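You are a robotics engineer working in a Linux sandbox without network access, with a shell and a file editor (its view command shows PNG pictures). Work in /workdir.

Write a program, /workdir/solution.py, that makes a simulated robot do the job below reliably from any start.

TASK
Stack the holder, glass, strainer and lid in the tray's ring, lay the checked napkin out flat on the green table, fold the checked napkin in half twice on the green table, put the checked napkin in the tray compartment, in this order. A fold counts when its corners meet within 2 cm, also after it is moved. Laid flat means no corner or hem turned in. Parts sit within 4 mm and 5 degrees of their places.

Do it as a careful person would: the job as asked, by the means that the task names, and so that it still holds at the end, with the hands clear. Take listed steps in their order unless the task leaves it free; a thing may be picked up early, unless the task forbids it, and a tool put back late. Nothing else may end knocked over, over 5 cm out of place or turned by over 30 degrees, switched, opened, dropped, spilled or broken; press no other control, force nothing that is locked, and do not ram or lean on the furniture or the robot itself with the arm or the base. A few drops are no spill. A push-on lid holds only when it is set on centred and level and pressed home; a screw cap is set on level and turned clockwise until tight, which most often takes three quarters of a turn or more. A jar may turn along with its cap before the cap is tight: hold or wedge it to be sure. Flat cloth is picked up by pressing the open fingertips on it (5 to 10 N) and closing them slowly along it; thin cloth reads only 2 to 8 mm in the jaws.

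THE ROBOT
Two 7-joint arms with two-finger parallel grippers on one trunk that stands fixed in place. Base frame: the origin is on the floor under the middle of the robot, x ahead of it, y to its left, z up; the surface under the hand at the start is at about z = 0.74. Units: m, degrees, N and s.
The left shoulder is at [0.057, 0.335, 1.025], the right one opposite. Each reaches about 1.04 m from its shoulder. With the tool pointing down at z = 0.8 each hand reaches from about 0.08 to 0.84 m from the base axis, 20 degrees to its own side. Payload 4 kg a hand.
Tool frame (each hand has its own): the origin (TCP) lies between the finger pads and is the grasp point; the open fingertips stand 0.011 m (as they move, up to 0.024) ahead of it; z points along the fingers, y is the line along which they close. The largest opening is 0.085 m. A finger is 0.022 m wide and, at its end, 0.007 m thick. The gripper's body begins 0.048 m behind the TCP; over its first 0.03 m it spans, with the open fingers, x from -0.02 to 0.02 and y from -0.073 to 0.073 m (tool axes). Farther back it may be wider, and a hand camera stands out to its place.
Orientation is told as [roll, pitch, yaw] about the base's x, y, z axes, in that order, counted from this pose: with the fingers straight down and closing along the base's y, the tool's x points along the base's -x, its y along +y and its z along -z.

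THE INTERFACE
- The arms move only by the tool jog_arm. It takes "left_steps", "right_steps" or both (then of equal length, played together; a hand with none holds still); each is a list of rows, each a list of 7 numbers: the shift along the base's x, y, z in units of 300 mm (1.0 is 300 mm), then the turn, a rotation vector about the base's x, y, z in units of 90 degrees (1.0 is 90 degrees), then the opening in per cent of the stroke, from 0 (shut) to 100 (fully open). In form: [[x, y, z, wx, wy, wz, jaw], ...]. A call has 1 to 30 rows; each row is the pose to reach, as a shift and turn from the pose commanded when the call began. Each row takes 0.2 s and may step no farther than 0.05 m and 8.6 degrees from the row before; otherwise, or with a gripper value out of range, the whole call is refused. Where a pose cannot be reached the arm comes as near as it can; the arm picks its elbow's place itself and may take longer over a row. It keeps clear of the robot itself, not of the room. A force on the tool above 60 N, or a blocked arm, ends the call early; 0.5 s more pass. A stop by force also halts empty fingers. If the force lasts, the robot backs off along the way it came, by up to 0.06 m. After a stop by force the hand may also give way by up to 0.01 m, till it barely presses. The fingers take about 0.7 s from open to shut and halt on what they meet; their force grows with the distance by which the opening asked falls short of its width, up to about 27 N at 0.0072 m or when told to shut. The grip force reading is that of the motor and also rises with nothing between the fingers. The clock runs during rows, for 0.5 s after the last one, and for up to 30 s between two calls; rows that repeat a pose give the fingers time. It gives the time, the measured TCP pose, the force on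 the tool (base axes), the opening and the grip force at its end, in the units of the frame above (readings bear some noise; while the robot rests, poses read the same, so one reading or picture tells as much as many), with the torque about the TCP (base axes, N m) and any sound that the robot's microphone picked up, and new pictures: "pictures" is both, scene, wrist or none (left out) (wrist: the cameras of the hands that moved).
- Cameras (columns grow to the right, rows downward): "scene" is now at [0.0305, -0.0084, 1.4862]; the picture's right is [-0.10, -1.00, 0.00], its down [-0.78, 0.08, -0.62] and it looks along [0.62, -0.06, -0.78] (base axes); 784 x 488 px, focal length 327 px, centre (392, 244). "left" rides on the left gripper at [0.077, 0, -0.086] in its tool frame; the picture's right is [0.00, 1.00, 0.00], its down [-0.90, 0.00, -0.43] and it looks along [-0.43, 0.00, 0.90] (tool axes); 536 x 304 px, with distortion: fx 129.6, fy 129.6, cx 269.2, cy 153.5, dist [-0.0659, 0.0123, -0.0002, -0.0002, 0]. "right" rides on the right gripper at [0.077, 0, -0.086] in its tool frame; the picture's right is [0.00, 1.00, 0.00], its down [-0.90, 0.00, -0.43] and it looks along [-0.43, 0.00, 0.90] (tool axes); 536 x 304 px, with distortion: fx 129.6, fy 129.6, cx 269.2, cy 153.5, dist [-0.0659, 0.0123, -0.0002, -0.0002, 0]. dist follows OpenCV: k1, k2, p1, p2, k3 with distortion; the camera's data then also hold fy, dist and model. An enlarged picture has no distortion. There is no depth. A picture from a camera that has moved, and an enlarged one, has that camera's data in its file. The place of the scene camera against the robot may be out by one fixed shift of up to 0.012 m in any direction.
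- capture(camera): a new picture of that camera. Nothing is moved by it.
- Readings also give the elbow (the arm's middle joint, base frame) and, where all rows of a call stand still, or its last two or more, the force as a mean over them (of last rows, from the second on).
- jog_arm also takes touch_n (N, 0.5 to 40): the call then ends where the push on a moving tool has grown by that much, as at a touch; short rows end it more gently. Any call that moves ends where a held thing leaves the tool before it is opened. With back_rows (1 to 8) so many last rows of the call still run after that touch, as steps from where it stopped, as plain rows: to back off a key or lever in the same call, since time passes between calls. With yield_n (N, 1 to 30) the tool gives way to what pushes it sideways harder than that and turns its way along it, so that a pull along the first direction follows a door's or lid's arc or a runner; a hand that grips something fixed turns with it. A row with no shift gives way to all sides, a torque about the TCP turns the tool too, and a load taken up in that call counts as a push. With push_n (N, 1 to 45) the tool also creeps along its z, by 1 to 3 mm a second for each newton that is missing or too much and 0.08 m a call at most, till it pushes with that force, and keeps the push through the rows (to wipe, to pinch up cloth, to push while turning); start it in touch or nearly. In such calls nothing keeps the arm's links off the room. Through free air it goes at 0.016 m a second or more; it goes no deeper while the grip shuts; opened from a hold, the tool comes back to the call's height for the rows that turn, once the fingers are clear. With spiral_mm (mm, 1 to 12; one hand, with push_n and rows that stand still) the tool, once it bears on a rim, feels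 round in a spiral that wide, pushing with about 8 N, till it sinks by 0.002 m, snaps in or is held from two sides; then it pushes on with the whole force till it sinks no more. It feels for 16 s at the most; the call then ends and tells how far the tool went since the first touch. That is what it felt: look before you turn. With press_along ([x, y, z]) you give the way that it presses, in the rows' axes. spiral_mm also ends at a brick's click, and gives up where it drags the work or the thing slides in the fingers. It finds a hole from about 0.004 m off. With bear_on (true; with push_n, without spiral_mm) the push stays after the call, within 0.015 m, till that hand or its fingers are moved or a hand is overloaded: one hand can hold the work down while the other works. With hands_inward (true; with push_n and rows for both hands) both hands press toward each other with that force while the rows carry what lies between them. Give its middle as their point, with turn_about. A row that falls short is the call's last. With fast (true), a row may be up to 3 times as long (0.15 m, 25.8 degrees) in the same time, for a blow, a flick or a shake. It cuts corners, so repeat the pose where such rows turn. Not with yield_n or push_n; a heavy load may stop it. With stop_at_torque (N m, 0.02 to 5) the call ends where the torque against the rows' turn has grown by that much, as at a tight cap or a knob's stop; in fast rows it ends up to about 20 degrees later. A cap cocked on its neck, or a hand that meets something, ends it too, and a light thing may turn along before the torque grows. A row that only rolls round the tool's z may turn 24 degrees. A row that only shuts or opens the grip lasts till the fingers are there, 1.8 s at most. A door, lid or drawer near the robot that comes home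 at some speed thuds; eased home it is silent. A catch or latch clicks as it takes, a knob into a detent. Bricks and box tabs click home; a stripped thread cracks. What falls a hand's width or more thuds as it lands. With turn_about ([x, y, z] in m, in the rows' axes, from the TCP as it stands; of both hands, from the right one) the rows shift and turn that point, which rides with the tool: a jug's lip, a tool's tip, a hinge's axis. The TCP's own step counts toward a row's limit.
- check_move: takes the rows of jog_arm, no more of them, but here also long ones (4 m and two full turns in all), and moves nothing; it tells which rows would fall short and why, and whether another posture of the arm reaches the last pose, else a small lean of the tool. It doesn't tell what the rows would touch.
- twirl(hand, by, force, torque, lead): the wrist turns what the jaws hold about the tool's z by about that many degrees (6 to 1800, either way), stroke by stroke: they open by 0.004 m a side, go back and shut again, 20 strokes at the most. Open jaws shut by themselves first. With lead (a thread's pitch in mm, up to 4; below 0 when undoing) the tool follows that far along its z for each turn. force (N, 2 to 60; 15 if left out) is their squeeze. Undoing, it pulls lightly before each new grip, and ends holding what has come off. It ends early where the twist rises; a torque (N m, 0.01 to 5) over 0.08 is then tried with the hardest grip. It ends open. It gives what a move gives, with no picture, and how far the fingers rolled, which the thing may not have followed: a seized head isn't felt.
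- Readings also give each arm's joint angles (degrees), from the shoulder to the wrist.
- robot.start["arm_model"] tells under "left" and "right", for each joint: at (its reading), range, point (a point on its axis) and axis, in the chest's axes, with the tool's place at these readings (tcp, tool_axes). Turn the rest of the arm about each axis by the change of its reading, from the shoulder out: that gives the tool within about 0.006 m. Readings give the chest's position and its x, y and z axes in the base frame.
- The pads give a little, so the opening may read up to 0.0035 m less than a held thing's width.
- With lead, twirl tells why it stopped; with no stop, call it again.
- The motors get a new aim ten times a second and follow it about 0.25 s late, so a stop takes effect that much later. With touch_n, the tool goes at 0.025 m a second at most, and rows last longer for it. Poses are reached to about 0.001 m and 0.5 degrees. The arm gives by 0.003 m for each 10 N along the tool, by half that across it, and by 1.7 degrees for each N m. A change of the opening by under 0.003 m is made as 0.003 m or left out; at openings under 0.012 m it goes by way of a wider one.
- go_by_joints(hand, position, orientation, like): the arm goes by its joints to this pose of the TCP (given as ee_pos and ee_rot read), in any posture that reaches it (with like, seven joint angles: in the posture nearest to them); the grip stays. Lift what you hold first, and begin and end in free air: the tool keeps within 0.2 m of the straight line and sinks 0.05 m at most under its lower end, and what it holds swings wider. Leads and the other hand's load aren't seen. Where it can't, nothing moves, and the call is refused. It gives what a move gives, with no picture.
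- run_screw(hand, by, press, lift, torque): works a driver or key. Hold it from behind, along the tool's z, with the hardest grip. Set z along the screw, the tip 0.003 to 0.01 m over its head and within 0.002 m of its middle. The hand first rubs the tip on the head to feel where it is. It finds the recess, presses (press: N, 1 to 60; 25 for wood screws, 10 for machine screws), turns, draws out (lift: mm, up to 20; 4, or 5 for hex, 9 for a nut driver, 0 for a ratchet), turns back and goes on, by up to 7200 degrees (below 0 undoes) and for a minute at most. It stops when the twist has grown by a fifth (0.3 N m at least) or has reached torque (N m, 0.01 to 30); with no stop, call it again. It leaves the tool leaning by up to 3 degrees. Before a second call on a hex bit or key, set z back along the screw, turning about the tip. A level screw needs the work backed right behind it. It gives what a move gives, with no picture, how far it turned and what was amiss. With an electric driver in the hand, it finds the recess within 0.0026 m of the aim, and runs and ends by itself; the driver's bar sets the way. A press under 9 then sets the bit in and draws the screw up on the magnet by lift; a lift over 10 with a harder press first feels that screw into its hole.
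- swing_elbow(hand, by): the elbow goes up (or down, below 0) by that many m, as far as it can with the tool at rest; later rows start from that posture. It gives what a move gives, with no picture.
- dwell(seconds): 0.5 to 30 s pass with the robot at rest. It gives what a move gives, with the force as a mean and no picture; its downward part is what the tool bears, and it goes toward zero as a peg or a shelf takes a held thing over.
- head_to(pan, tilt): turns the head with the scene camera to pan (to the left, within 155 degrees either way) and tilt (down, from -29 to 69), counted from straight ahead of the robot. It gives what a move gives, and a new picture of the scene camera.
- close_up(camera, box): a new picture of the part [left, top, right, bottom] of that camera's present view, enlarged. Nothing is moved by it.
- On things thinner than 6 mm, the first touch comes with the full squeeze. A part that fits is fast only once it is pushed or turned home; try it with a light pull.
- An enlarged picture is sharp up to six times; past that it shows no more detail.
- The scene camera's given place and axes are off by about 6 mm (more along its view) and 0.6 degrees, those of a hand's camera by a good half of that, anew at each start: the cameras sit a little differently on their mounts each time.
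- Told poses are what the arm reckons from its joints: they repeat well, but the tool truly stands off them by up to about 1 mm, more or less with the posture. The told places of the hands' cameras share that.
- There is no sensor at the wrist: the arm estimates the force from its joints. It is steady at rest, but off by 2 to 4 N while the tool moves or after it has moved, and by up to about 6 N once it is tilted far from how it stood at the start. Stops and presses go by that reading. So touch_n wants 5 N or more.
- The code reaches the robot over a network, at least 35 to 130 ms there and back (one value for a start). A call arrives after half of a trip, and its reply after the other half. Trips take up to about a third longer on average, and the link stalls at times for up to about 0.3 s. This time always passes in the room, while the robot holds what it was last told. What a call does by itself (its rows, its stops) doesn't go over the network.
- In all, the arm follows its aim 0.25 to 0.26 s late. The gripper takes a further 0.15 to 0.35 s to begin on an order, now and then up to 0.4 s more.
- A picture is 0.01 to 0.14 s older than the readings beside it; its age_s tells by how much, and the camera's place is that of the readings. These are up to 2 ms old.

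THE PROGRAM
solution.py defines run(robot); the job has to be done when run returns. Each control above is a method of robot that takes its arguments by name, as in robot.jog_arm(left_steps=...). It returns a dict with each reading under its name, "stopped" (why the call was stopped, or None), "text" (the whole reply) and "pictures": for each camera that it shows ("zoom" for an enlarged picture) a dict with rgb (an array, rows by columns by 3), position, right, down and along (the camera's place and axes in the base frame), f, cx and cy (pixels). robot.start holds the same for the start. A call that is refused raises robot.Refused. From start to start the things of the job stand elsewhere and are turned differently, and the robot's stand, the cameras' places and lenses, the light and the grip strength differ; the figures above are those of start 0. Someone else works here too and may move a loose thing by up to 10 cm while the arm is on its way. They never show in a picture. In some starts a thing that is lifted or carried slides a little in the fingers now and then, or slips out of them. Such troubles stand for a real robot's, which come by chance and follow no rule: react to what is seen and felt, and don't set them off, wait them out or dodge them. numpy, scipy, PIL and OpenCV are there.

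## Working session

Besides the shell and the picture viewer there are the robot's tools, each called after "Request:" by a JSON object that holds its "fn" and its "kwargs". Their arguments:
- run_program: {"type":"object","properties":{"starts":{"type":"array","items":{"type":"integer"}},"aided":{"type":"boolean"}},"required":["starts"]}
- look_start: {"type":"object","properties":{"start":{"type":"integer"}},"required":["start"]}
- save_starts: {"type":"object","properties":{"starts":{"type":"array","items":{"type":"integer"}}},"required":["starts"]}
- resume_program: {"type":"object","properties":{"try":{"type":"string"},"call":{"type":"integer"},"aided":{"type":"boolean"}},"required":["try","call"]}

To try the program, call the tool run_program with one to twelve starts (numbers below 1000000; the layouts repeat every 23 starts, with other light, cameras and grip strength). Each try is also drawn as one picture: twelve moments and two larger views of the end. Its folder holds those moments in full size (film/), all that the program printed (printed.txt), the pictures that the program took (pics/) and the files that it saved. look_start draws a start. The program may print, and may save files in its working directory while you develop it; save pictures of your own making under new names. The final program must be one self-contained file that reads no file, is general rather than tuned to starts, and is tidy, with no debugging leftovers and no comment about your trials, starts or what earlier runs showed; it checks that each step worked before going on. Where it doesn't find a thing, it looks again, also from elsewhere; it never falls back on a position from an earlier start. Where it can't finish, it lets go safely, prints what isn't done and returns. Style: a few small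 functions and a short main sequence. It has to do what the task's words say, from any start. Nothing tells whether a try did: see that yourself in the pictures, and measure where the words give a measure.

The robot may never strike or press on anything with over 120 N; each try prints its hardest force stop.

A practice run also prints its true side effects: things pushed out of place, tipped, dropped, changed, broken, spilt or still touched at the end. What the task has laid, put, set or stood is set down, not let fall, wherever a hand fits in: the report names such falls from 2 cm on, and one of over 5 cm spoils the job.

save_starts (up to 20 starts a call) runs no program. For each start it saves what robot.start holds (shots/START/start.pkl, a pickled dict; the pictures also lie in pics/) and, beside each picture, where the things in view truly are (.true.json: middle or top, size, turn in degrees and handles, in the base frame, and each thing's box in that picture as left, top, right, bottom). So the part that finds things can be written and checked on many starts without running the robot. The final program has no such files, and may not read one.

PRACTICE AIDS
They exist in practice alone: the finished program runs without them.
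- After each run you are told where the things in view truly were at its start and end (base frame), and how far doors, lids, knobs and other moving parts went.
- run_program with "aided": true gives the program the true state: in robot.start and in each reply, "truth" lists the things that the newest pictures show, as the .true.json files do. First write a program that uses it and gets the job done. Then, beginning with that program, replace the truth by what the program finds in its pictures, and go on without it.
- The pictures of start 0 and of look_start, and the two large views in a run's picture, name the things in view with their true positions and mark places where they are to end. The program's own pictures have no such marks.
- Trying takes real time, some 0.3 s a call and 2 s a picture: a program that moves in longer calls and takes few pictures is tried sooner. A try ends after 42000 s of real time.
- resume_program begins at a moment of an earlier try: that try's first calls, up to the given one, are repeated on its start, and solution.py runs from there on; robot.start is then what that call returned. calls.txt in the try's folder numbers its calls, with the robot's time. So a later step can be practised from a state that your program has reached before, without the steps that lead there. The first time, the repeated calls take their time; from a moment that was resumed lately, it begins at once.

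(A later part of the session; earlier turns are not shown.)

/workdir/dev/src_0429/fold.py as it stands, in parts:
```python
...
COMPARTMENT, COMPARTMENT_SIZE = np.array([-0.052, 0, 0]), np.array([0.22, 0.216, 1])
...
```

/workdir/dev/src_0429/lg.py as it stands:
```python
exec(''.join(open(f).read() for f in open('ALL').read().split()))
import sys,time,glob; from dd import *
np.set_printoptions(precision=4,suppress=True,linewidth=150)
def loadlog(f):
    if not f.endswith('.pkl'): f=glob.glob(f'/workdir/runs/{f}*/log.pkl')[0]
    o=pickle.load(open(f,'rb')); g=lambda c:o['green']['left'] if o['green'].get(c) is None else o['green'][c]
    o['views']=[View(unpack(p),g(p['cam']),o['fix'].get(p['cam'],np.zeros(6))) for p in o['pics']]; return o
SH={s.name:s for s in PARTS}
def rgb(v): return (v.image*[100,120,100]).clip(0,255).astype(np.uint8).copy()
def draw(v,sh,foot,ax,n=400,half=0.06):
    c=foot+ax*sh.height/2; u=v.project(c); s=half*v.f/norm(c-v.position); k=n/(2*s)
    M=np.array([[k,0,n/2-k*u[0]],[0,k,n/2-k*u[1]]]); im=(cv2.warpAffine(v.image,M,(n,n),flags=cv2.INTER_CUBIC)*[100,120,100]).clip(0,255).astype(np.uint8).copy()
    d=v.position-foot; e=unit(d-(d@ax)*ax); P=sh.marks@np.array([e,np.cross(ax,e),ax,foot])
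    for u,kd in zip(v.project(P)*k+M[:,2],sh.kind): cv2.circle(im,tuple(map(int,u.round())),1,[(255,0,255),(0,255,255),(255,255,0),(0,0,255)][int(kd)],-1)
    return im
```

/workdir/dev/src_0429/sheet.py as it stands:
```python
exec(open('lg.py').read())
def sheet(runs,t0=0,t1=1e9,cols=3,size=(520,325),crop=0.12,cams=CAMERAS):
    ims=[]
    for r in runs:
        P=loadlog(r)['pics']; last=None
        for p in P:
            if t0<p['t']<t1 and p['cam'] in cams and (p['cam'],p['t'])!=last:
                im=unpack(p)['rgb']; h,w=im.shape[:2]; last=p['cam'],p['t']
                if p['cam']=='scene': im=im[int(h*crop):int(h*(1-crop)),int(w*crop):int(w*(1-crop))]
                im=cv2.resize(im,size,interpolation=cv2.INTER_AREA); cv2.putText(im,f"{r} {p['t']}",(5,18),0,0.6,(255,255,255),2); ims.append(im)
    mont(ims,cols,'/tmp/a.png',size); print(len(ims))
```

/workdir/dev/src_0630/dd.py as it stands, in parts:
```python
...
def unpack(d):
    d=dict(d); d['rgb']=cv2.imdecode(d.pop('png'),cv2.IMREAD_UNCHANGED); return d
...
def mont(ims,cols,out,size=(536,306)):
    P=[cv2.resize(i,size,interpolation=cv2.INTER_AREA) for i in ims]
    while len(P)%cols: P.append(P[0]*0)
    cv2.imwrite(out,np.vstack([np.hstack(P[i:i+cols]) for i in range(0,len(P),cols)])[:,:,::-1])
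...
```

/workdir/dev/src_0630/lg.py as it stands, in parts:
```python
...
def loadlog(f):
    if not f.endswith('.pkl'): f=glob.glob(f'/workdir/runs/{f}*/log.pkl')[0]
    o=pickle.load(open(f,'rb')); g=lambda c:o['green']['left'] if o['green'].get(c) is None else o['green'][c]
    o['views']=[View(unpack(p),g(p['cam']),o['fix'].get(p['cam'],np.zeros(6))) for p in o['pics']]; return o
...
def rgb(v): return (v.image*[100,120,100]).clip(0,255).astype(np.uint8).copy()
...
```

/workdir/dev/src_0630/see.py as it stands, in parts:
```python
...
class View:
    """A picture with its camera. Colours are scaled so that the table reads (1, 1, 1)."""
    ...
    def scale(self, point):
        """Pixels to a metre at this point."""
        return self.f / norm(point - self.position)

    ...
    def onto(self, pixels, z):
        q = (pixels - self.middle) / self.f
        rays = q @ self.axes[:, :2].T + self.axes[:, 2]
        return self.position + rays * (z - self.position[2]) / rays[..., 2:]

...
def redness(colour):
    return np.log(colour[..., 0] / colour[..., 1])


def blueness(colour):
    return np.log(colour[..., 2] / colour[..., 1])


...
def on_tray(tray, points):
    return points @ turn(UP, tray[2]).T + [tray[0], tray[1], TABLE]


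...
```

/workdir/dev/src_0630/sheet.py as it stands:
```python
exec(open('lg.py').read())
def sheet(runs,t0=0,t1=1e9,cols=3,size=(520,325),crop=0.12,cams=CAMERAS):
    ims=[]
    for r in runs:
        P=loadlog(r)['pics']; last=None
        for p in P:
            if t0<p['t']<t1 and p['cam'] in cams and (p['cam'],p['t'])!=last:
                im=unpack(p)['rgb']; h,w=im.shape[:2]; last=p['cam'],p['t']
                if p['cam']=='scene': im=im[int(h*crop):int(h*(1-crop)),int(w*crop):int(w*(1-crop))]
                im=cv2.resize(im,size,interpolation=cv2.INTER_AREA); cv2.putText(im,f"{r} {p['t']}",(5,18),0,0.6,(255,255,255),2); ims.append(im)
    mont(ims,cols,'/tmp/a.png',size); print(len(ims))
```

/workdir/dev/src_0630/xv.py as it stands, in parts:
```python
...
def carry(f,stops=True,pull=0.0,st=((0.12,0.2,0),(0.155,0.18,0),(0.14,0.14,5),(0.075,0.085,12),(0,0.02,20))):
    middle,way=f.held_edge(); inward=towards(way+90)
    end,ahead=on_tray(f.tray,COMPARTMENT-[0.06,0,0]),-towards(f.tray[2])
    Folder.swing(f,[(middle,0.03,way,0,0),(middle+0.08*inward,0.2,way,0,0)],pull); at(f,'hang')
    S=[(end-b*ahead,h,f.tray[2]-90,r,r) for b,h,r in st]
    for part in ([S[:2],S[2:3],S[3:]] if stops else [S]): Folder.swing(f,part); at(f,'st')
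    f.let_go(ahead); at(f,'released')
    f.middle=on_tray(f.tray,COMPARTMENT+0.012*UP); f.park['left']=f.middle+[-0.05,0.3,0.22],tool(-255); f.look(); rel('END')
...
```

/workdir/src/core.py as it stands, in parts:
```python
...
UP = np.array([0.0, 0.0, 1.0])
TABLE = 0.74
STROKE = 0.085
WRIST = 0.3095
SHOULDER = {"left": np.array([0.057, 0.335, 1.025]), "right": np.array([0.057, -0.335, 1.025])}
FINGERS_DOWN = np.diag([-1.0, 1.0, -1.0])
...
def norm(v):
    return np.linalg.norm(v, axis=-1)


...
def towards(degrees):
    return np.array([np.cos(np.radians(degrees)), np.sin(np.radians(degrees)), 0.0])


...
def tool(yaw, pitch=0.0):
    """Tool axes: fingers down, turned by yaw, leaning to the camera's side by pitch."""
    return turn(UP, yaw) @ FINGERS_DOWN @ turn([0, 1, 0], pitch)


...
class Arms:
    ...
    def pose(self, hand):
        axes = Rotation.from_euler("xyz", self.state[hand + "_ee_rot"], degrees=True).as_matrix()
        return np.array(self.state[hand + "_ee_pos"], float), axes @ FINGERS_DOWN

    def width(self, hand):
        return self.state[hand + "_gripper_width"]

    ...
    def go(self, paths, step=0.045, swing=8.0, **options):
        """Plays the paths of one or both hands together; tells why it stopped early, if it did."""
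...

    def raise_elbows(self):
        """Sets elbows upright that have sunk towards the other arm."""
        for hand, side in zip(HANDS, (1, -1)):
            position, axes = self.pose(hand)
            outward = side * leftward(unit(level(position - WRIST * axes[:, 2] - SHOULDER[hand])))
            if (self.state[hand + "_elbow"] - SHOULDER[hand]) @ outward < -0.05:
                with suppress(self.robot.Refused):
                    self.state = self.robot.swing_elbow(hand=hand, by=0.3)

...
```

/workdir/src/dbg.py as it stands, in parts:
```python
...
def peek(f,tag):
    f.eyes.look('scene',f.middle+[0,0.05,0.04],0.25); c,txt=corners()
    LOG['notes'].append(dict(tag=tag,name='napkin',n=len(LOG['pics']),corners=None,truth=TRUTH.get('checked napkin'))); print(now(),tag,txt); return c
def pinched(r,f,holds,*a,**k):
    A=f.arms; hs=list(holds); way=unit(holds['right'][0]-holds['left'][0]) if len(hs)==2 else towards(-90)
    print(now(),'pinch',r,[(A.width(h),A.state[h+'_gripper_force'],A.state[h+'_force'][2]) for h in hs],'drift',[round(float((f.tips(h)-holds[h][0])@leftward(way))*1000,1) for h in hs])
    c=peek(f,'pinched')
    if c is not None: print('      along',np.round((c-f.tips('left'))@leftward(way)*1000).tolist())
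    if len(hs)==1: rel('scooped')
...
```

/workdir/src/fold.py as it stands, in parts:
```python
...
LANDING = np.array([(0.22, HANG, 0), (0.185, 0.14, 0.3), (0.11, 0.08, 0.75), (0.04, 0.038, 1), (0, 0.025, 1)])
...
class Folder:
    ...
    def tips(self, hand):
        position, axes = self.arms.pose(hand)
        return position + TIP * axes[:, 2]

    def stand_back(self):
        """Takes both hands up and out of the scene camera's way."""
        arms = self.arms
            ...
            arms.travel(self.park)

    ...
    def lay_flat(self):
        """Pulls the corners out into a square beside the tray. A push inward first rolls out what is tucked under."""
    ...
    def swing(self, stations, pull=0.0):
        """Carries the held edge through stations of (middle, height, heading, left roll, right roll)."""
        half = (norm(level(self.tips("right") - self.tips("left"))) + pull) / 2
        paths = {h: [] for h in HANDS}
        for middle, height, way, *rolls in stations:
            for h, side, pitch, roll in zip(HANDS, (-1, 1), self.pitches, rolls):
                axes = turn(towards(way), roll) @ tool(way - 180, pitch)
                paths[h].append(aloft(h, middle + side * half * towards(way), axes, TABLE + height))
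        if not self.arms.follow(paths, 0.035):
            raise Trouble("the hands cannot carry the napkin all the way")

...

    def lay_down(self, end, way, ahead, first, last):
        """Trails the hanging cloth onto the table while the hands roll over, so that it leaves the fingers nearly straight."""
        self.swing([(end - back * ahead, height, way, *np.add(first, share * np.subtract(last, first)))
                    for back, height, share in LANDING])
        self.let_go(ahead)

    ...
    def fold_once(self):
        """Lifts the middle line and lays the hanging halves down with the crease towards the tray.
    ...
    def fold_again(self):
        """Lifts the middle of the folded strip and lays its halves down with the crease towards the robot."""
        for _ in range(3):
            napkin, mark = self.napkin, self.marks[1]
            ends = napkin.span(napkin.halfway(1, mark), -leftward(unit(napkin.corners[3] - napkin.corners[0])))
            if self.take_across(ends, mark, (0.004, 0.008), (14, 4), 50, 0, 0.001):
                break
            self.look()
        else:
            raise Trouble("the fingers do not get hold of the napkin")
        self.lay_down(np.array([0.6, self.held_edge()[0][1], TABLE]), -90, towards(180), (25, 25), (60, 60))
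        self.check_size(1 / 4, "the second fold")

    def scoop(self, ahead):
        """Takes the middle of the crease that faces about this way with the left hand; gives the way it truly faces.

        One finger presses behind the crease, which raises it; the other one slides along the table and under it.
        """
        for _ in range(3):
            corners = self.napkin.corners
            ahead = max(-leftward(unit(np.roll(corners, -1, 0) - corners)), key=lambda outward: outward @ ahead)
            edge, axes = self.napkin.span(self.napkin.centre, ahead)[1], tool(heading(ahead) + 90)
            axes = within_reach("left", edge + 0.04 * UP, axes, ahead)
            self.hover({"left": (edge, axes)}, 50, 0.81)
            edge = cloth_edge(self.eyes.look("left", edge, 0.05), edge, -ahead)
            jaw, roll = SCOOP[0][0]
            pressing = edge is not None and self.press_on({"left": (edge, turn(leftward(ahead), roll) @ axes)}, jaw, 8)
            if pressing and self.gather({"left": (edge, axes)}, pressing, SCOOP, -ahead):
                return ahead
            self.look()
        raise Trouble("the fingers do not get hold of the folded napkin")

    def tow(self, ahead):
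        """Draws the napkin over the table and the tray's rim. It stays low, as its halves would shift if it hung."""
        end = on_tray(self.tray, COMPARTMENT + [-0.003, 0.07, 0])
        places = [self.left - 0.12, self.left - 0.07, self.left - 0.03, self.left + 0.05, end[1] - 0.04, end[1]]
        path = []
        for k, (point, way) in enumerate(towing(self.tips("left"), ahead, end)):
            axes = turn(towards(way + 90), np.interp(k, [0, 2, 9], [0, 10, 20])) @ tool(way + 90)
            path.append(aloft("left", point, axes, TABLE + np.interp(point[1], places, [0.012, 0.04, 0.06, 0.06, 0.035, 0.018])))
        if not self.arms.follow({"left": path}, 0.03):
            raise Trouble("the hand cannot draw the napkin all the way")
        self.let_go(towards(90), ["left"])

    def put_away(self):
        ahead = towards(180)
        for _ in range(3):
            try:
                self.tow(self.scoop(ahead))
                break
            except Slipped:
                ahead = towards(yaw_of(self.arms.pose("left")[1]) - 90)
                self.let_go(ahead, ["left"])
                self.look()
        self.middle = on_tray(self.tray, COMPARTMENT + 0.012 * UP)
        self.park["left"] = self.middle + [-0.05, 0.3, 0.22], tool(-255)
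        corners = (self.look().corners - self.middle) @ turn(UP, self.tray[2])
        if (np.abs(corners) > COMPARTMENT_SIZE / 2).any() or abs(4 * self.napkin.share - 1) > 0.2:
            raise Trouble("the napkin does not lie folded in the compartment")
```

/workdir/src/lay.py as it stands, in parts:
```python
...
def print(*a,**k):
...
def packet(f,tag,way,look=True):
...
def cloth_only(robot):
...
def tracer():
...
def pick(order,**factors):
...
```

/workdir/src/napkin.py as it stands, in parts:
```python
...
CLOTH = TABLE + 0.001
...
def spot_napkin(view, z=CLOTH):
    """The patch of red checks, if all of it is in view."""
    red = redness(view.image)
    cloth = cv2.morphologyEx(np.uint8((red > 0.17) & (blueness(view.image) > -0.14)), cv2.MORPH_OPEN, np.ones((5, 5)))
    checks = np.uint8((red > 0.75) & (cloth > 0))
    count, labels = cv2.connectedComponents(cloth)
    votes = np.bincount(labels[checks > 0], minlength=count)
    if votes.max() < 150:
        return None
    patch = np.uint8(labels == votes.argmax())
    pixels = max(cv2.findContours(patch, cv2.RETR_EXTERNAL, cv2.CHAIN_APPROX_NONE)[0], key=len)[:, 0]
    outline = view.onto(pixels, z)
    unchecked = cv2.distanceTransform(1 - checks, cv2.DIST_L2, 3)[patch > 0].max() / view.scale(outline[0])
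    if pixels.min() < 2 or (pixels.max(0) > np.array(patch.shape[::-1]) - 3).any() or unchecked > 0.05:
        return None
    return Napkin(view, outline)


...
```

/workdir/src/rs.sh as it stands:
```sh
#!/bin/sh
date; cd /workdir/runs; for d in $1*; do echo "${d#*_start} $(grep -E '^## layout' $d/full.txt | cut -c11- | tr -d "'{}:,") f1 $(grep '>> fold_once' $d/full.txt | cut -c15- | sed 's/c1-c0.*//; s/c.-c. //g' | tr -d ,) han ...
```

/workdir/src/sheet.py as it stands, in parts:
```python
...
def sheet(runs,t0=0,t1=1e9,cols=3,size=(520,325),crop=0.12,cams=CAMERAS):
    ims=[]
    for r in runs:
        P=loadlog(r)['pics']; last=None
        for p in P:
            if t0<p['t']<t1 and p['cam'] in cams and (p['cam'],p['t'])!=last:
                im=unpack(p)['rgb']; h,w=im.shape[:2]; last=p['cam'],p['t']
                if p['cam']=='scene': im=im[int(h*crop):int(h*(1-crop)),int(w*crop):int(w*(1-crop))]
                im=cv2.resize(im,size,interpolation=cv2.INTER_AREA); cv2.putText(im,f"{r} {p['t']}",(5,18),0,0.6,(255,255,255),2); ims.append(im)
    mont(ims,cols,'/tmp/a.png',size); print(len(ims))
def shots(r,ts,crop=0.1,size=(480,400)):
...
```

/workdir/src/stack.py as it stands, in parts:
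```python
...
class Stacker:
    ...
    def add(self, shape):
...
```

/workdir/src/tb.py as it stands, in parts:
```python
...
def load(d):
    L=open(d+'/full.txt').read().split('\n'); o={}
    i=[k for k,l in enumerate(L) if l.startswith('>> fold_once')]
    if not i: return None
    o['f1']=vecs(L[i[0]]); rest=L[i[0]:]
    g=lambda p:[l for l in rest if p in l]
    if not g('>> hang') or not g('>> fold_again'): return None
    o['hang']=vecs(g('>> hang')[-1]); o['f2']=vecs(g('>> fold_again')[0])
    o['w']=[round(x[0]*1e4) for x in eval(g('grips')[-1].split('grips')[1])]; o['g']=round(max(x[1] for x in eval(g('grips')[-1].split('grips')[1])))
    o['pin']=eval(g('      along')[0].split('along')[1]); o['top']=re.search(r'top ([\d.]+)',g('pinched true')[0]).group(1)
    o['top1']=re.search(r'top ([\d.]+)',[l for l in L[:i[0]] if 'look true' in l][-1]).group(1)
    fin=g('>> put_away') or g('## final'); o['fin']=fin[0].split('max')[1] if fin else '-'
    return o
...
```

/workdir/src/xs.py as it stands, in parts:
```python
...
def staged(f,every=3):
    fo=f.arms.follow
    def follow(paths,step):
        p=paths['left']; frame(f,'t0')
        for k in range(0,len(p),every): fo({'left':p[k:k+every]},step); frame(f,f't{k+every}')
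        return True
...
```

```bash
cd /workdir/runs; for d in 091* 094*; do echo ${d} $(sed -n '/^## fold2/,$p' $d/full.txt | grep trace | sed 's/.*\[\(([^)]*)\).*/\1/' | tr -d ',\n') $(grep -E '^>> scooped' $d/full.txt | sed 's/.*c1-c0/c1/; s/c2-c0.*//'); done
cd /workdir/src; python3 - <<'EOF'
from sheet import *
import glob
def crop(o,n,size=300,half=0.125,c=None):
    p=unpack(o['pics'][n['n']-1]); c=n['corners'].mean(0) if c is None else c
    v=c-np.array(p['position']); u=np.array([v@np.array(p['right']),v@np.array(p['down'])])/(v@np.array(p['along']))*p['f']+[p['cx'],p['cy']]
    s=int(half*p['f']/np.linalg.norm(v)); x,y=u.astype(int); im=cv2.copyMakeBorder(p['rgb'],300,300,300,300,0)[y+300-s:y+300+s,x+300-s:x+300+s]
    return cv2.resize(im,(size,size),interpolation=cv2.INTER_CUBIC)
A=[];B=[]
for d in sorted(glob.glob('/workdir/runs/094_*')):
    r=d.split('/')[-1]; o=loadlog(r); t=open(d+'/full.txt').read()
    if '## final' not in t: continue
    N=[n for n in o['notes'] if n['tag']=='look']
    for n,L in zip(N[-2:],(A,B)):
        im=crop(o,n); cv2.putText(im,r[-3:],(5,18),0,0.6,(255,255,255),2); L.append(im)
o=loadlog('094_start300'); X=[cv2.resize(unpack(p)['rgb'],(300,300)) for p in o['pics'][-6:]]
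mont(A[:5]+B[:5]+A[5:]+B[5:]+X[:5],5,'/tmp/a.png',(300,300))
EOF
```

```text
091_start277 (42 352 0 0 31.4)(42 355 0 7 7.5)(26 227 2 7 7.0)(18 152 1 5 5.9)(10 64 0 5 5.6)(0 29 39 3 5.4)
091_start278
091_start279 (42 358 0 0 32.8)(42 365 0 3 7.1)(26 230 2 8 6.7)(18 157 1 6 5.5)(10 61 3 7 5.3)(0 32 28 4 5.1)
091_start283 (42 360 0 0 31.5)(42 360 0 4 7.9)(26 224 1 7 7.4)(18 150 0 4 6.5)(10 63 1 7 6.6)(0 24 38 3 6.2)
091_start284 (42 360 0 1 33.8)(42 355 0 4 7.2)(26 224 3 9 7.0)(18 128 2 8 5.7)(10 88 3 6 5.7)(0 24 21 3 6.9)
091_start285 (42 356 0 2 32.7)(42 356 0 2 6.7)(26 228 2 10 6.5)(18 135 2 8 5.1)(10 33 9 4 5.4)(0 33 22 5 4.8)
091_start288 (42 352 0 0 31.4)(42 355 1 4 7.9)(26 226 2 7 7.6)(18 155 1 6 6.5)(10 78 0 5 5.7)(0 30 27 2 5.9)
091_start289
091_start290 (42 357 0 -1 30.3)(42 361 0 2 8.3)(26 236 2 6 8.0)(18 137 2 6 6.5)(10 87 0 6 6.3)(0 49 4 3 6.3)
091_start291 (42 360 0 0 30.2)(42 360 0 4 7.5)(26 228 1 7 7.4)(18 153 2 6 6.4)(10 84 0 6 5.8)(0 24 41 5 6.1)
091_start292 (42 364 0 -1 33.7)(42 360 0 3 6.8)(26 224 1 7 6.5)(18 127 1 6 5.0)(10 71 0 6 4.7)(0 32 24 3 5.4)
091_start294 (42 355 0 0 34.1)(42 355 0 4 6.2)(26 226 2 8 5.8)(18 152 1 7 4.8)(10 70 5 6 5.0)(0 66 5 4 5.2)
094_start300
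094_start301 (26 226 2 6 7.0)(18 137 1 6 5.4)(10 82 0 3 5.0)(0 31 22 1 5.2) c1 [-3, 10, 7]
094_start302 (26 225 2 9 6.8)(18 132 0 7 5.2)(0 27 33 2 8.0) c1 [72, 6, -1]
094_start306 (26 218 2 8 6.7)(18 156 0 7 5.4)(10 66 6 5 5.2)(0 62 5 2 4.9) c1 [8, 9, 2]
094_start307 (26 220 2 8 5.9)(18 156 1 6 5.0)(10 84 4 5 4.6)(0 84 4 2 4.8) c1 [12, 2, 2]
094_start308
094_start311 (26 232 2 8 6.8)(18 137 2 6 5.4)(10 87 4 6 5.2)(0 84 2 4 5.2) c1 [10, -4, 4]
094_start312 (26 220 2 7 6.9)(18 156 1 3 5.7)(10 60 5 6 5.9)(0 60 5 4 6.1) c1 [14, 2, 4]
094_start313 (26 232 2 8 7.4)(18 131 1 6 6.0)(10 36 14 6 5.9)(0 32 30 2 5.6) c1 [-14, -1, 3]
094_start314 (26 229 1 5 6.2)(18 157 0 2 4.9)(10 65 4 8 5.0)(0 23 40 4 5.4) c1 [52, 6, 9]
094_start315 (26 229 2 5 6.7)(18 152 1 4 5.4)(10 112 11 6 6.0)(0 35 13 3 6.5) c1 [29, 15, 2]
094_start317 (26 227 2 6 7.5)(18 132 1 5 6.4)(10 76 5 5 6.2)(0 76 4 2 6.0) c1 [7, 8, 1]
```

View /tmp/a.png

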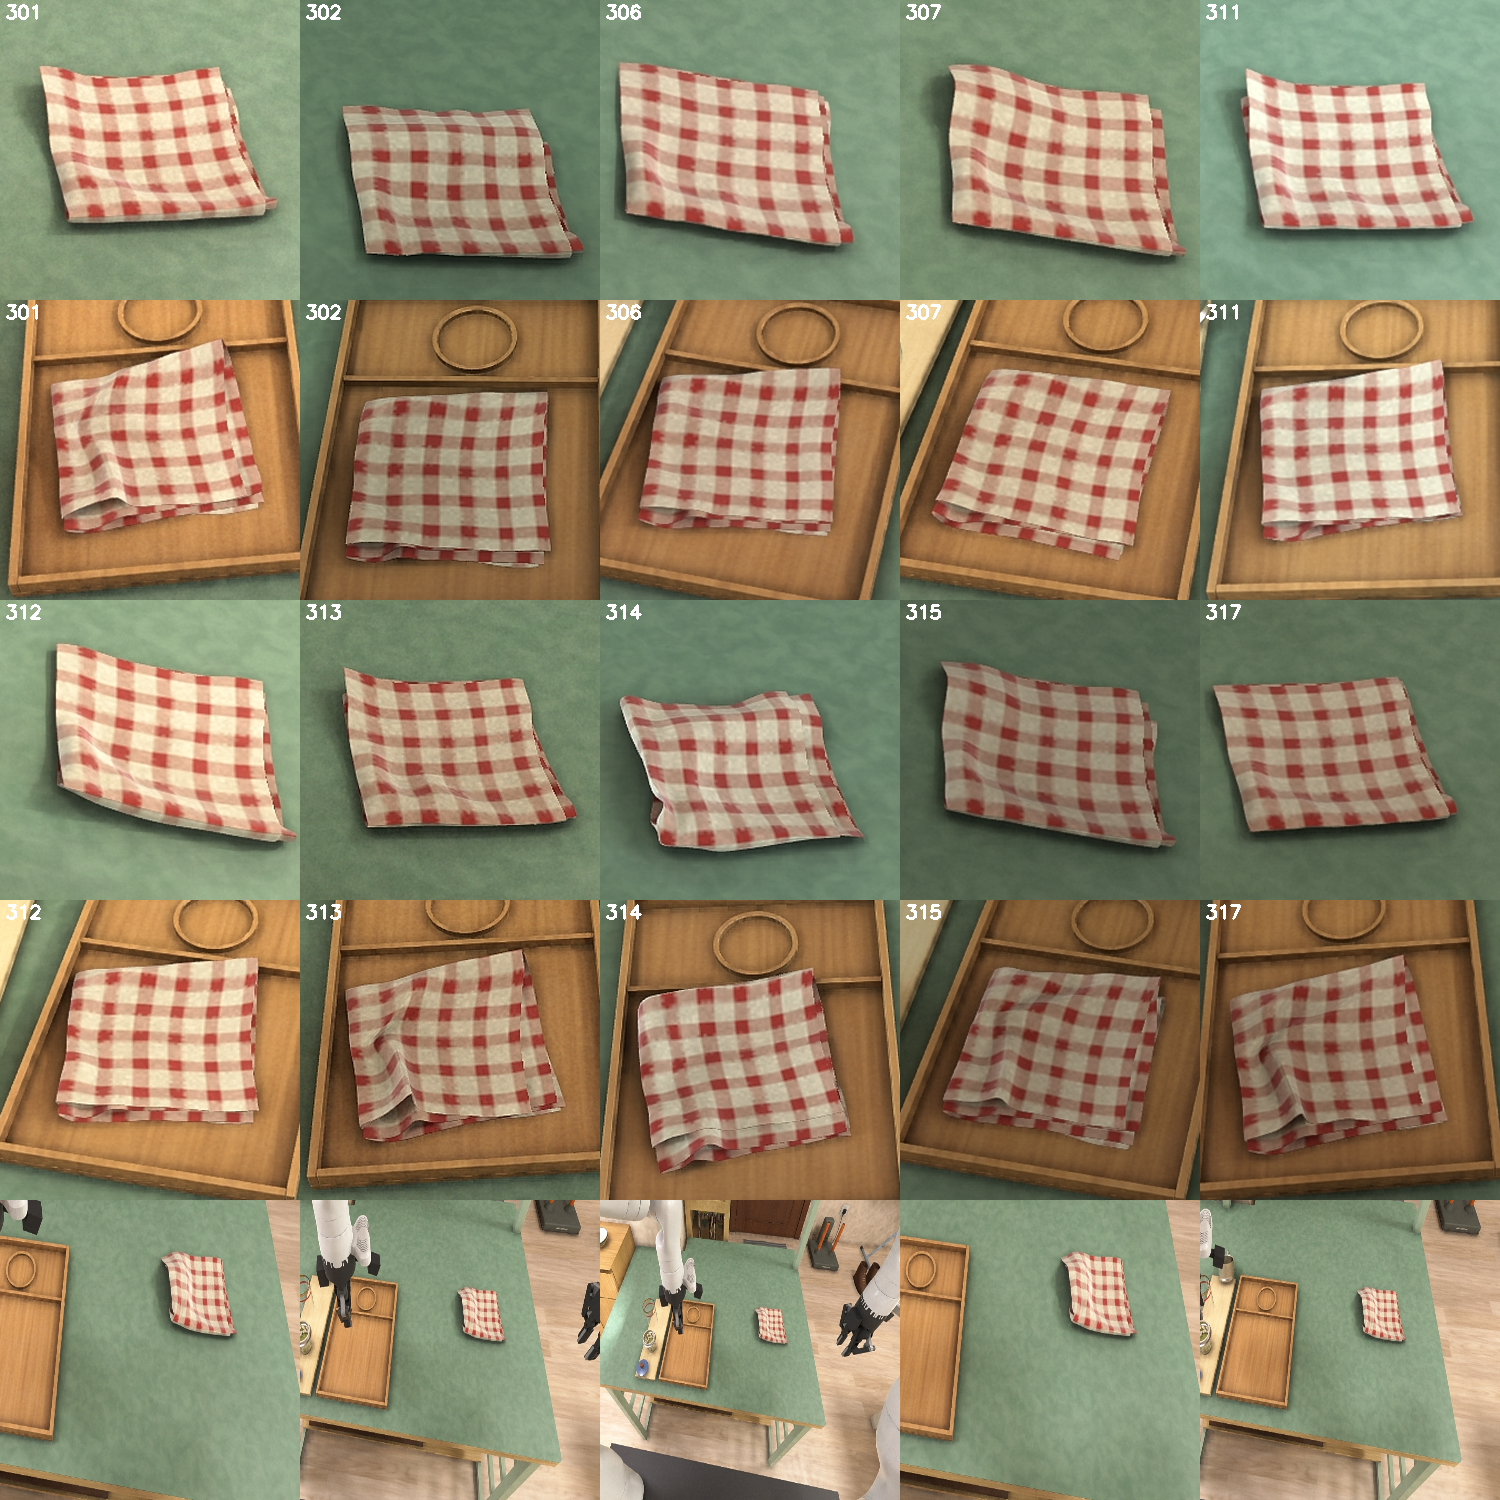

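```bash
cd /workdir/src; grep -h "P1" ../runs/090_start254/*.py ../runs/090_start254/*/*.py 2>/dev/null | cut -c1-400; ls ../runs/090_start254; cat lg.py | cut -c1-220; grep -n "def redness" -A12 see.py; grep -n "def look" -B2 -A22 see.py
```

```text
 'P1':np.array([(0.24,HANG,0),(0.225,0.128,0.2),(0.165,0.122,0.4),(0.09,0.078,0.75),(0.03,0.037,1),(0,0.023,1)]),
    v=pick([7,8,9,12,2,1,13,3,14,15,16,18],prof=['P1','P2','P1'],mode=['in8','rot']); tracer()
calls.txt
film
film.png
full.txt
log.pkl
pics
printed.txt
solution.py
exec(''.join(open(f).read() for f in open('ALL').read().split()))
import sys,time,glob; from dd import *
np.set_printoptions(precision=4,suppress=True,linewidth=150)
def loadlog(f):
    if not f.endswith('.pkl'): f=glob.glob(f'/workdir/runs/{f}*/log.pkl')[0]
    o=pickle.load(open(f,'rb')); g=lambda c:o['green']['left'] if o['green'].get(c) is None else o['green'][c]
    o['views']=[View(unpack(p),g(p['cam']),o['fix'].get(p['cam'],np.zeros(6))) for p in o['pics']]; return o
SH={s.name:s for s in PARTS}
def rgb(v): return (v.image*[100,120,100]).clip(0,255).astype(np.uint8).copy()
def draw(v,sh,foot,ax,n=400,half=0.06):
    c=foot+ax*sh.height/2; u=v.project(c); s=half*v.f/norm(c-v.position); k=n/(2*s)
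    M=np.array([[k,0,n/2-k*u[0]],[0,k,n/2-k*u[1]]]); im=(cv2.warpAffine(v.image,M,(n,n),flags=cv2.INTER_CUBIC)*[100,120,100]).clip(0,255).astype(np.uint8).copy()
    d=v.position-foot; e=unit(d-(d@ax)*ax); P=sh.marks@np.array([e,np.cross(ax,e),ax,foot])
    e=np.degrees(np.arctan2(d@ax-sh.height/2,norm(d-(d@ax)*ax))); W=sh.weights(norm(c-v.position))[int((e+92)/4)]
    for u,w in zip(v.project(P)*k+M[:,2],W):
        if w>0.0003 and np.isfinite(u).all() and abs(u).max()<1e4: cv2.circle(im,tuple(map(int,u.round())),1,(255,0,255),-1)
    return im
108:def redness(colour):
109-    return np.log(colour[..., 0] / colour[..., 1])
110-
111-
112-def blueness(colour):
113-    return np.log(colour[..., 2] / colour[..., 1])
114-
115-
116-def table_green(picture):
117-    """The commonest colour at table height in front of the robot. A hand's own fingers are left out."""
118-    view = View(picture, (1, 1, 1))
119-    upper = picture["rgb"][:int(0.55 * len(picture["rgb"]))] + np.float32(3)
120-    colours = view.sample(view.project(plan_grid(0.005)), upper).reshape(-1, 3)
80-        return self.robot.close_up(camera=camera, box=box)["pictures"]["zoom"]
81-
82:    def look(self, camera, point=None, half=None):
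83-        picture = self.picture(camera, point, half)
84-        if self.green[camera] is None:
85-            self.green[camera] = table_green(picture if point is None else self.picture(camera))
86-        return View(picture, self.green[camera], self.fix[camera])
87-
88-    def both(self, point, half=0.075):
89-        return [self.look("scene", point, half + 0.025), self.look("left", point, half)]
90-
91-    def calibrate(self, hand):
92-        """Measures how a hand's camera sits on its mount; tells whether that worked."""
93-        position, axes = self.arms.pose(hand)
94-        fix = fit_fingers(View(self.picture(hand, position, 0.036), (128, 128, 128)), position, axes)
95-        if fix is not None:
96-            self.fix[hand] = fix
97-        return fix is not None
98-
99-    def shift_scene(self, shift):
100-        """Corrects the scene camera's place by a shift in the base frame."""
101-        self.fix["scene"] = self.fix["scene"] + np.append(shift @ View(self.raw["scene"], (1, 1, 1)).axes, np.zeros(3))
102-
103-    def turn_head(self, pan, tilt):
104-        self.arms.state = self.robot.head_to(pan=pan, tilt=tilt)
```

```bash
cd /workdir/src
python3 - <<'EOF'
from sheet import *
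o=loadlog('094_start300')
for v in o['views'][-6:]:
    red=redness(v.image); cloth=cv2.morphologyEx(np.uint8((red>0.17)&(blueness(v.image)>-0.14)),cv2.MORPH_OPEN,np.ones((5,5)))
    checks=np.uint8((red>0.75)&(cloth>0)); n,lab=cv2.connectedComponents(cloth); votes=np.bincount(lab[checks>0],minlength=n)
    patch=np.uint8(lab==votes.argmax()); px=max(cv2.findContours(patch,cv2.RETR_EXTERNAL,cv2.CHAIN_APPROX_NONE)[0],key=len)[:,0]
    print(np.sort(votes)[-3:],patch.sum(),px.min(0),px.max(0),cv2.distanceTransform(1-checks,cv2.DIST_L2,3)[patch>0].max()/v.scale(v.onto(px,CLOTH)[0]))
v=o['views'][-6]; red=redness(v.image); cloth=cv2.morphologyEx(np.uint8((red>0.17)&(blueness(v.image)>-0.14)),cv2.MORPH_OPEN,np.ones((5,5)))
mont([rgb(v),np.dstack([cloth*120+np.uint8((red>0.75)&(cloth>0))*135]*3)],2,'/tmp/a.png',(784,488))
EOF
```

```text
[   0    0 1569] 19246 [422  84] [618 220] 0.051664631598652984
[  4  13 480] 8136 [412 141] [536 230] 0.058896956936854414
[  4  14 136] 3800 [407 173] [489 233] 0.07759068709208826
[   0    0 1558] 19233 [422  84] [618 220] 0.051664306370658
[  5  10 490] 8102 [413 141] [536 229] 0.05826213047452706
[  3  11 138] 3798 [407 173] [489 233] 0.07758914858980323
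```

```bash
cd /workdir/src; python3 - <<'EOF'
from sheet import *
import glob
R=[]
for d in sorted(glob.glob('/workdir/runs/09[014]_*')+glob.glob('/workdir/runs/08[89]_*')):
    r=d.split('/')[-1]
    try: o=pickle.load(open(d+'/log.pkl','rb'))
    except Exception: continue
    N=[n for n in o['notes'] if n['tag']=='look']
    out=[]
    for k in [n['n']-1 for n in (N[0],N[-2],N[-1])]+([len(o['pics'])-6] if r.endswith('300') else []):
        p=o['pics'][k]; v=View(unpack(p),o['green']['scene'],o['fix']['scene'])
        red=redness(v.image); cloth=cv2.morphologyEx(np.uint8((red>0.17)&(blueness(v.image)>-0.14)),cv2.MORPH_OPEN,np.ones((5,5)))
        n,lab=cv2.connectedComponents(cloth); votes=np.bincount(lab[(red>0.75)&(cloth>0)],minlength=n); patch=lab==votes.argmax()
        ys,xs=np.nonzero(patch); sc=v.scale(v.onto(np.array([[xs.mean(),ys.mean()]]),CLOTH)[0])
        other=red[(cloth>0)&~patch]
        out.append([np.percentile(red[patch],90)]+[cv2.distanceTransform(1-np.uint8((red>t)&(cloth>0)),cv2.DIST_L2,3)[patch].max()/sc*1000 for t in (0.75,0.6)]+[(other>0.6).sum(),(red[patch]>0.6).sum()])
    out=np.array(out); R.append((round(out[:,0].min(),2),r[-3:],out[:,1].max().round(),out[:,2].max().round(),out[:,3].max(),out[:,4].min()))
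R.sort(); print(*[tuple(map(str,x)) for x in R[:8]],sep='\n'); print(R[-1]); print(max(x[4] for x in R),max(x[3] for x in R))
EOF
```

```text
('0.69', '216', '28.0', '23.0', '278.0', '3503.0')
('0.69', '232', '26.0', '26.0', '598.0', '4360.0')
('0.69', '244', '28.0', '21.0', '604.0', '5013.0')
('0.69', '285', '29.0', '23.0', '305.0', '3077.0')
('0.69', '300', '50.0', '25.0', '51.0', '2465.0')
('0.69', '312', '30.0', '25.0', '466.0', '3238.0')
('0.7', '243', '29.0', '21.0', '553.0', '4944.0')
('0.7', '261', '28.0', '22.0', '361.0', '3663.0')
(np.float64(0.76), '260', np.float64(27.0), np.float64(22.0), np.float64(354.0), np.float64(3903.0))
644.0 27.0
```

```bash
cd /workdir/src; sed -i 's/checks = np.uint8((red > 0.75)/checks = np.uint8((red > 0.62)/' napkin.py; for d in ../runs/094*; do echo ${d##*start} $(grep -B2 '^## fold2' $d/full.txt | grep -o 'true .*sides' | tr -d ',' | sed 's/0\.//g') $(grep -B3 '^## fold2' $d/full.txt | grep -o 'seen .*share' | tr -d ','| sed 's/0\.//g'); done; for s in 302 314 315 306 312; do grep -E "STOP|  ! |JOINTS|hang true" ../runs/094_start$s/full.txt | cut -c1-150;  awk '{printf "%s ",$2}' ../runs/094_start$s/calls.txt | cut -d' ' -f72-86; echo; done
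```

```text
300
301 seen [[584 -182] [582 -347] [736 -341] [753 -188]] share
302 seen [[578 -176] [582 -341] [727 -329] [729 -174]] share
306 seen [[582 -178] [591 -343] [738 -328] [735 -17]] share
307 seen [[583 -177] [583 -34] [736 -331] [741 -177]] share
308 true [[462 -301 741] [629 -302 744] [625 -303 741] [468 -302 741]] sides seen [[44 -153] [462 -301] [631 -305] [637 -148]] share
311 seen [[587 -177] [588 -34] [738 -336] [759 -185]] share
312 seen [[602 -175] [583 -338] [735 -335] [747 -178]] share
313 seen [[59 -184] [588 -347] [738 -342] [761 -193]] share
314 seen [[581 -189] [58 -345] [735 -34] [739 -181]] share
315 seen [[585 -173] [583 -338] [734 -327] [735 -172]] share
317 seen [[584 -189] [589 -352] [738 -342] [74 -184]] share
78.4 hang true [[0.572, -0.065, 0.77], [0.553, -0.378, 0.767], [0.554, -0.376, 0.769], [0.572, -0.065, 0.768]] sides [314.   3. 312.   2.] diag [312. 
111.4 hang true [[0.535, -0.335, 0.778], [0.55, -0.332, 0.772], [0.545, -0.323, 0.77], [0.536, -0.335, 0.775]] sides [16. 10. 16.  3.] diag [18. 15.] 
139.8   STOP stopped in row 2 (left hand): the held thing left the tool; the commanded pose is now the measured one
139.8   ! stopped in row 2 (left hand): the held thing left the tool; the commanded pose is now the measured one
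103.1 108.8 108.9 111.4 111.5 116.7 119.0 120.3 123.0 123.0 128.2 129.2 130.8 132.7 132.8

71.6 hang true [[0.567, -0.111, 0.769], [0.561, -0.423, 0.765], [0.56, -0.426, 0.766], [0.567, -0.113, 0.768]] sides [312.   3. 313.   2.] diag [315. 
108.5 hang true [[0.538, -0.327, 0.773], [0.555, -0.327, 0.771], [0.556, -0.332, 0.768], [0.54, -0.339, 0.768]] sides [17.  6. 17. 13.] diag [19. 19.]
98.3 100.0 105.8 105.8 108.5 108.6 113.4 115.7 117.0 120.0 120.0 125.4 126.5 128.2 129.4

70.3 hang true [[0.573, 0.04, 0.772], [0.556, -0.272, 0.765], [0.555, -0.274, 0.767], [0.572, 0.039, 0.769]] sides [313.   3. 313.   3.] diag [315. 31
101.8 hang true [[0.524, -0.333, 0.78], [0.539, -0.327, 0.771], [0.54, -0.321, 0.771], [0.524, -0.332, 0.777]] sides [18.  6. 20.  3.] diag [22. 17.] 
92.2 93.2 95.0 97.3 99.2 99.3 101.8 101.9 106.7 109.6 110.9 113.5 113.5 118.7 119.7

69.5 hang true [[0.584, 0.036, 0.77], [0.553, -0.275, 0.769], [0.552, -0.277, 0.769], [0.584, 0.035, 0.769]] sides [313.   2. 314.   1.] diag [315. 31
99.9 hang true [[0.527, -0.336, 0.775], [0.549, -0.332, 0.773], [0.548, -0.324, 0.77], [0.528, -0.332, 0.77]] sides [22.  9. 22.  6.] diag [25. 21.] t
91.2 92.2 94.5 96.2 98.0 98.1 99.9 100.0 105.1 107.3 109.4 112.8 112.9 118.2 119.9

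79.1 hang true [[0.623, 0.038, 0.77], [0.603, -0.273, 0.766], [0.601, -0.276, 0.767], [0.622, 0.037, 0.767]] sides [312.   4. 314.   3.] diag [315. 31
112.7 hang true [[0.567, -0.329, 0.777], [0.591, -0.326, 0.772], [0.592, -0.32, 0.772], [0.568, -0.329, 0.776]] sides [25.  6. 26.  1.] diag [27. 24.]
103.6 104.8 107.1 108.9 110.7 110.8 112.7 112.8 117.6 119.9 121.3 124.2 124.3 129.7 130.8
```

```bash
cd /workdir/src; grep -n "follow(" *.py | grep -v "^x\|^t" | cut -c1-120; python3 - <<'EOF'
s=open('core.py').read()
a=s.index('    def follow('); b=s.index('    def raise_elbows')
s=s[:a]+'''    def carry(self, paths, step):
        """Takes cloth along paths, passing over rows that fall short; tells whether the hands got to their ends."""
        rows = self.rows(paths, step, 8.0)
        while any(rows.values()):
            try:
                if not self.go(rows):
                    break
            except Slipped:
                # Fingers that settle on bunched cloth are reported like a slip.
                if min(self.width(h) for h in paths) < EMPTY:
                    raise
            nearest = sum(norm([row[0] for row in rows[h]] - self.pose(h)[0]) for h in rows).argmin()
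            rows = {h: rows[h][nearest + 1:] for h in rows}
        return all(norm(self.pose(h)[0] - paths[h][-1][0]) < 0.02 for h in paths)

'''+s[b:]
s=s.replace('STROKE = 0.085\n','STROKE = 0.085\nEMPTY = 0.0008\n')
open('core.py','w').write(s)
s=open('main.py').read().replace('0.0008','EMPTY'); open('main.py','w').write(s)
s=open('fold.py').read()
def rep(a,b,n=1):
    global s
    assert s.count(a)==n,(s.count(a),a)
    s=s.replace(a,b)
rep('0.0008','EMPTY'); rep('arms.follow(','arms.carry(',2)
rep('''    def lay_down(self, end, way, ahead, first, last):
        """Trails the hanging cloth onto the table while the hands roll over, so that it leaves the fingers nearly straight."""
        self.swing([(end - back * ahead, height, way, *np.add(first, share * np.subtract(last, first)))
                    for back, height, share in LANDING])
''','''    def lay_down(self, end, way, ahead, first, last, further=0.0):
        """Trails the hanging cloth onto the table while the hands roll over, so that it leaves the fingers nearly straight.

        Drawing it further along the table rolls out a hem that has landed tucked under.
        """
        self.swing([(end - (back + further) * ahead, height, way, *np.add(first, share * np.subtract(last, first)))
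                    for back, height, share in LANDING] + [(end, LANDING[-1, 1], way, *last)])
''')
rep('(25, 25), (60, 60))','(60, 60), (60, 60), 0.05)')
rep('(0.004, 0.008), (14, 4)','(-0.002, 0.008), (14, 4)')
a=s.index('    def scoop('); t=s[a:].replace('"left"','"right"').replace('with the left hand','with the right hand')
t=t.replace('''        ahead = towards(180)
        for _ in range(3):''','''        ahead, compartment = towards(180), on_tray(self.tray, COMPARTMENT + 0.012 * UP)
        self.park["left"] = compartment + [-0.05, 0.3, 0.22], tool(-255)
        self.stand_back()
        for _ in range(3):''').replace('''        self.middle = on_tray(self.tray, COMPARTMENT + 0.012 * UP)
        self.park["right"] = self.middle + [-0.05, 0.3, 0.22], tool(-255)
''','''        self.middle = compartment
''').replace('[-0.003, 0.07, 0]','[-0.018, 0.07, 0]')
s=s[:a]+t
open('fold.py','w').write(s)
EOF
sed -i "s/f.tips('left'))@leftward(way)/f.tips(hs[0]))@leftward(way)/" dbg.py
cat > xe.py <<'EOF'
def dev(robot):
    v=pick([7,8,9,12,2,1,13,3,14,15,16,18],first=[60,40]); tracer()
    f=cloth_only(robot); f.lay_flat(); f.fold_once(); ld=f.lay_down; sw=f.swing
    f.lay_down=lambda e,w,a,first,last,fu:ld(e,w,a,(v['first'],)*2,last,fu if v['first']==60 else 0.04)
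    def s2(st,pull=0.0):
        if len(st)<5: return sw(st,pull=pull)
        sw(st); peek(f,'landed'); packet(f,'landed',180,False)
    f.swing=s2
    try: f.fold_again()
    finally: packet(f,f"fold2 top {round(TRUTH['checked napkin']['top_z']*1000-740)}",180,False)
    try: f.put_away()
    finally: packet(f,'final',88,False); print('## box',np.round((f.napkin.corners-f.middle)[:,:2]*1000).astype(int).tolist())
EOF
./mk.sh $(cat ALL) dbg.py lay.py xs.py xe.py; sed -n '/def scoop/,$p' fold.py; python3 -c "print([322+k for k in [7,8,9,12,2,1,13,3,14,15,16,18]])"
```

```text
core.py:181:    def follow(self, paths, step):
fold.py:175:        if not self.arms.follow(paths, 0.035):
fold.py:289:        if not self.arms.follow({"left": path}, 0.03):
    def scoop(self, ahead):
        """Takes the middle of the crease that faces about this way with the right hand; gives the way it truly faces.

        One finger presses behind the crease, which raises it; the other one slides along the table and under it.
        """
        for _ in range(3):
            corners = self.napkin.corners
            ahead = max(-leftward(unit(np.roll(corners, -1, 0) - corners)), key=lambda outward: outward @ ahead)
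            edge, axes = self.napkin.span(self.napkin.centre, ahead)[1], tool(heading(ahead) + 90)
            axes = within_reach("right", edge + 0.04 * UP, axes, ahead)
            self.hover({"right": (edge, axes)}, 50, 0.81)
            edge = cloth_edge(self.eyes.look("right", edge, 0.05), edge, -ahead)
            jaw, roll = SCOOP[0][0]
            pressing = edge is not None and self.press_on({"right": (edge, turn(leftward(ahead), roll) @ axes)}, jaw, 8)
            if pressing and self.gather({"right": (edge, axes)}, pressing, SCOOP, -ahead):
                return ahead
            self.look()
        raise Trouble("the fingers do not get hold of the folded napkin")

    def tow(self, ahead):
        """Draws the napkin over the table and the tray's rim. It stays low, as its halves would shift if it hung."""
        end = on_tray(self.tray, COMPARTMENT + [-0.018, 0.07, 0])
        places = [self.left - 0.12, self.left - 0.07, self.left - 0.03, self.left + 0.05, end[1] - 0.04, end[1]]
        path = []
        for k, (point, way) in enumerate(towing(self.tips("right"), ahead, end)):
            axes = turn(towards(way + 90), np.interp(k, [0, 2, 9], [0, 10, 20])) @ tool(way + 90)
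            path.append(aloft("right", point, axes, TABLE + np.interp(point[1], places, [0.012, 0.04, 0.06, 0.06, 0.035, 0.018])))
        if not self.arms.carry({"right": path}, 0.03):
            raise Trouble("the hand cannot draw the napkin all the way")
        self.let_go(towards(90), ["right"])

    def put_away(self):
        ahead, compartment = towards(180), on_tray(self.tray, COMPARTMENT + 0.012 * UP)
        self.park["left"] = compartment + [-0.05, 0.3, 0.22], tool(-255)
        self.stand_back()
        for _ in range(3):
            try:
                self.tow(self.scoop(ahead))
                break
            except Slipped:
                ahead = towards(yaw_of(self.arms.pose("right")[1]) - 90)
                self.let_go(ahead, ["right"])
                self.look()
        self.middle = compartment
        corners = (self.look().corners - self.middle) @ turn(UP, self.tray[2])
        if (np.abs(corners) > COMPARTMENT_SIZE / 2).any() or abs(4 * self.napkin.share - 1) > 0.2:
            raise Trouble("the napkin does not lie folded in the compartment")
[329, 330, 331, 334, 324, 323, 335, 325, 336, 337, 338, 340]
```

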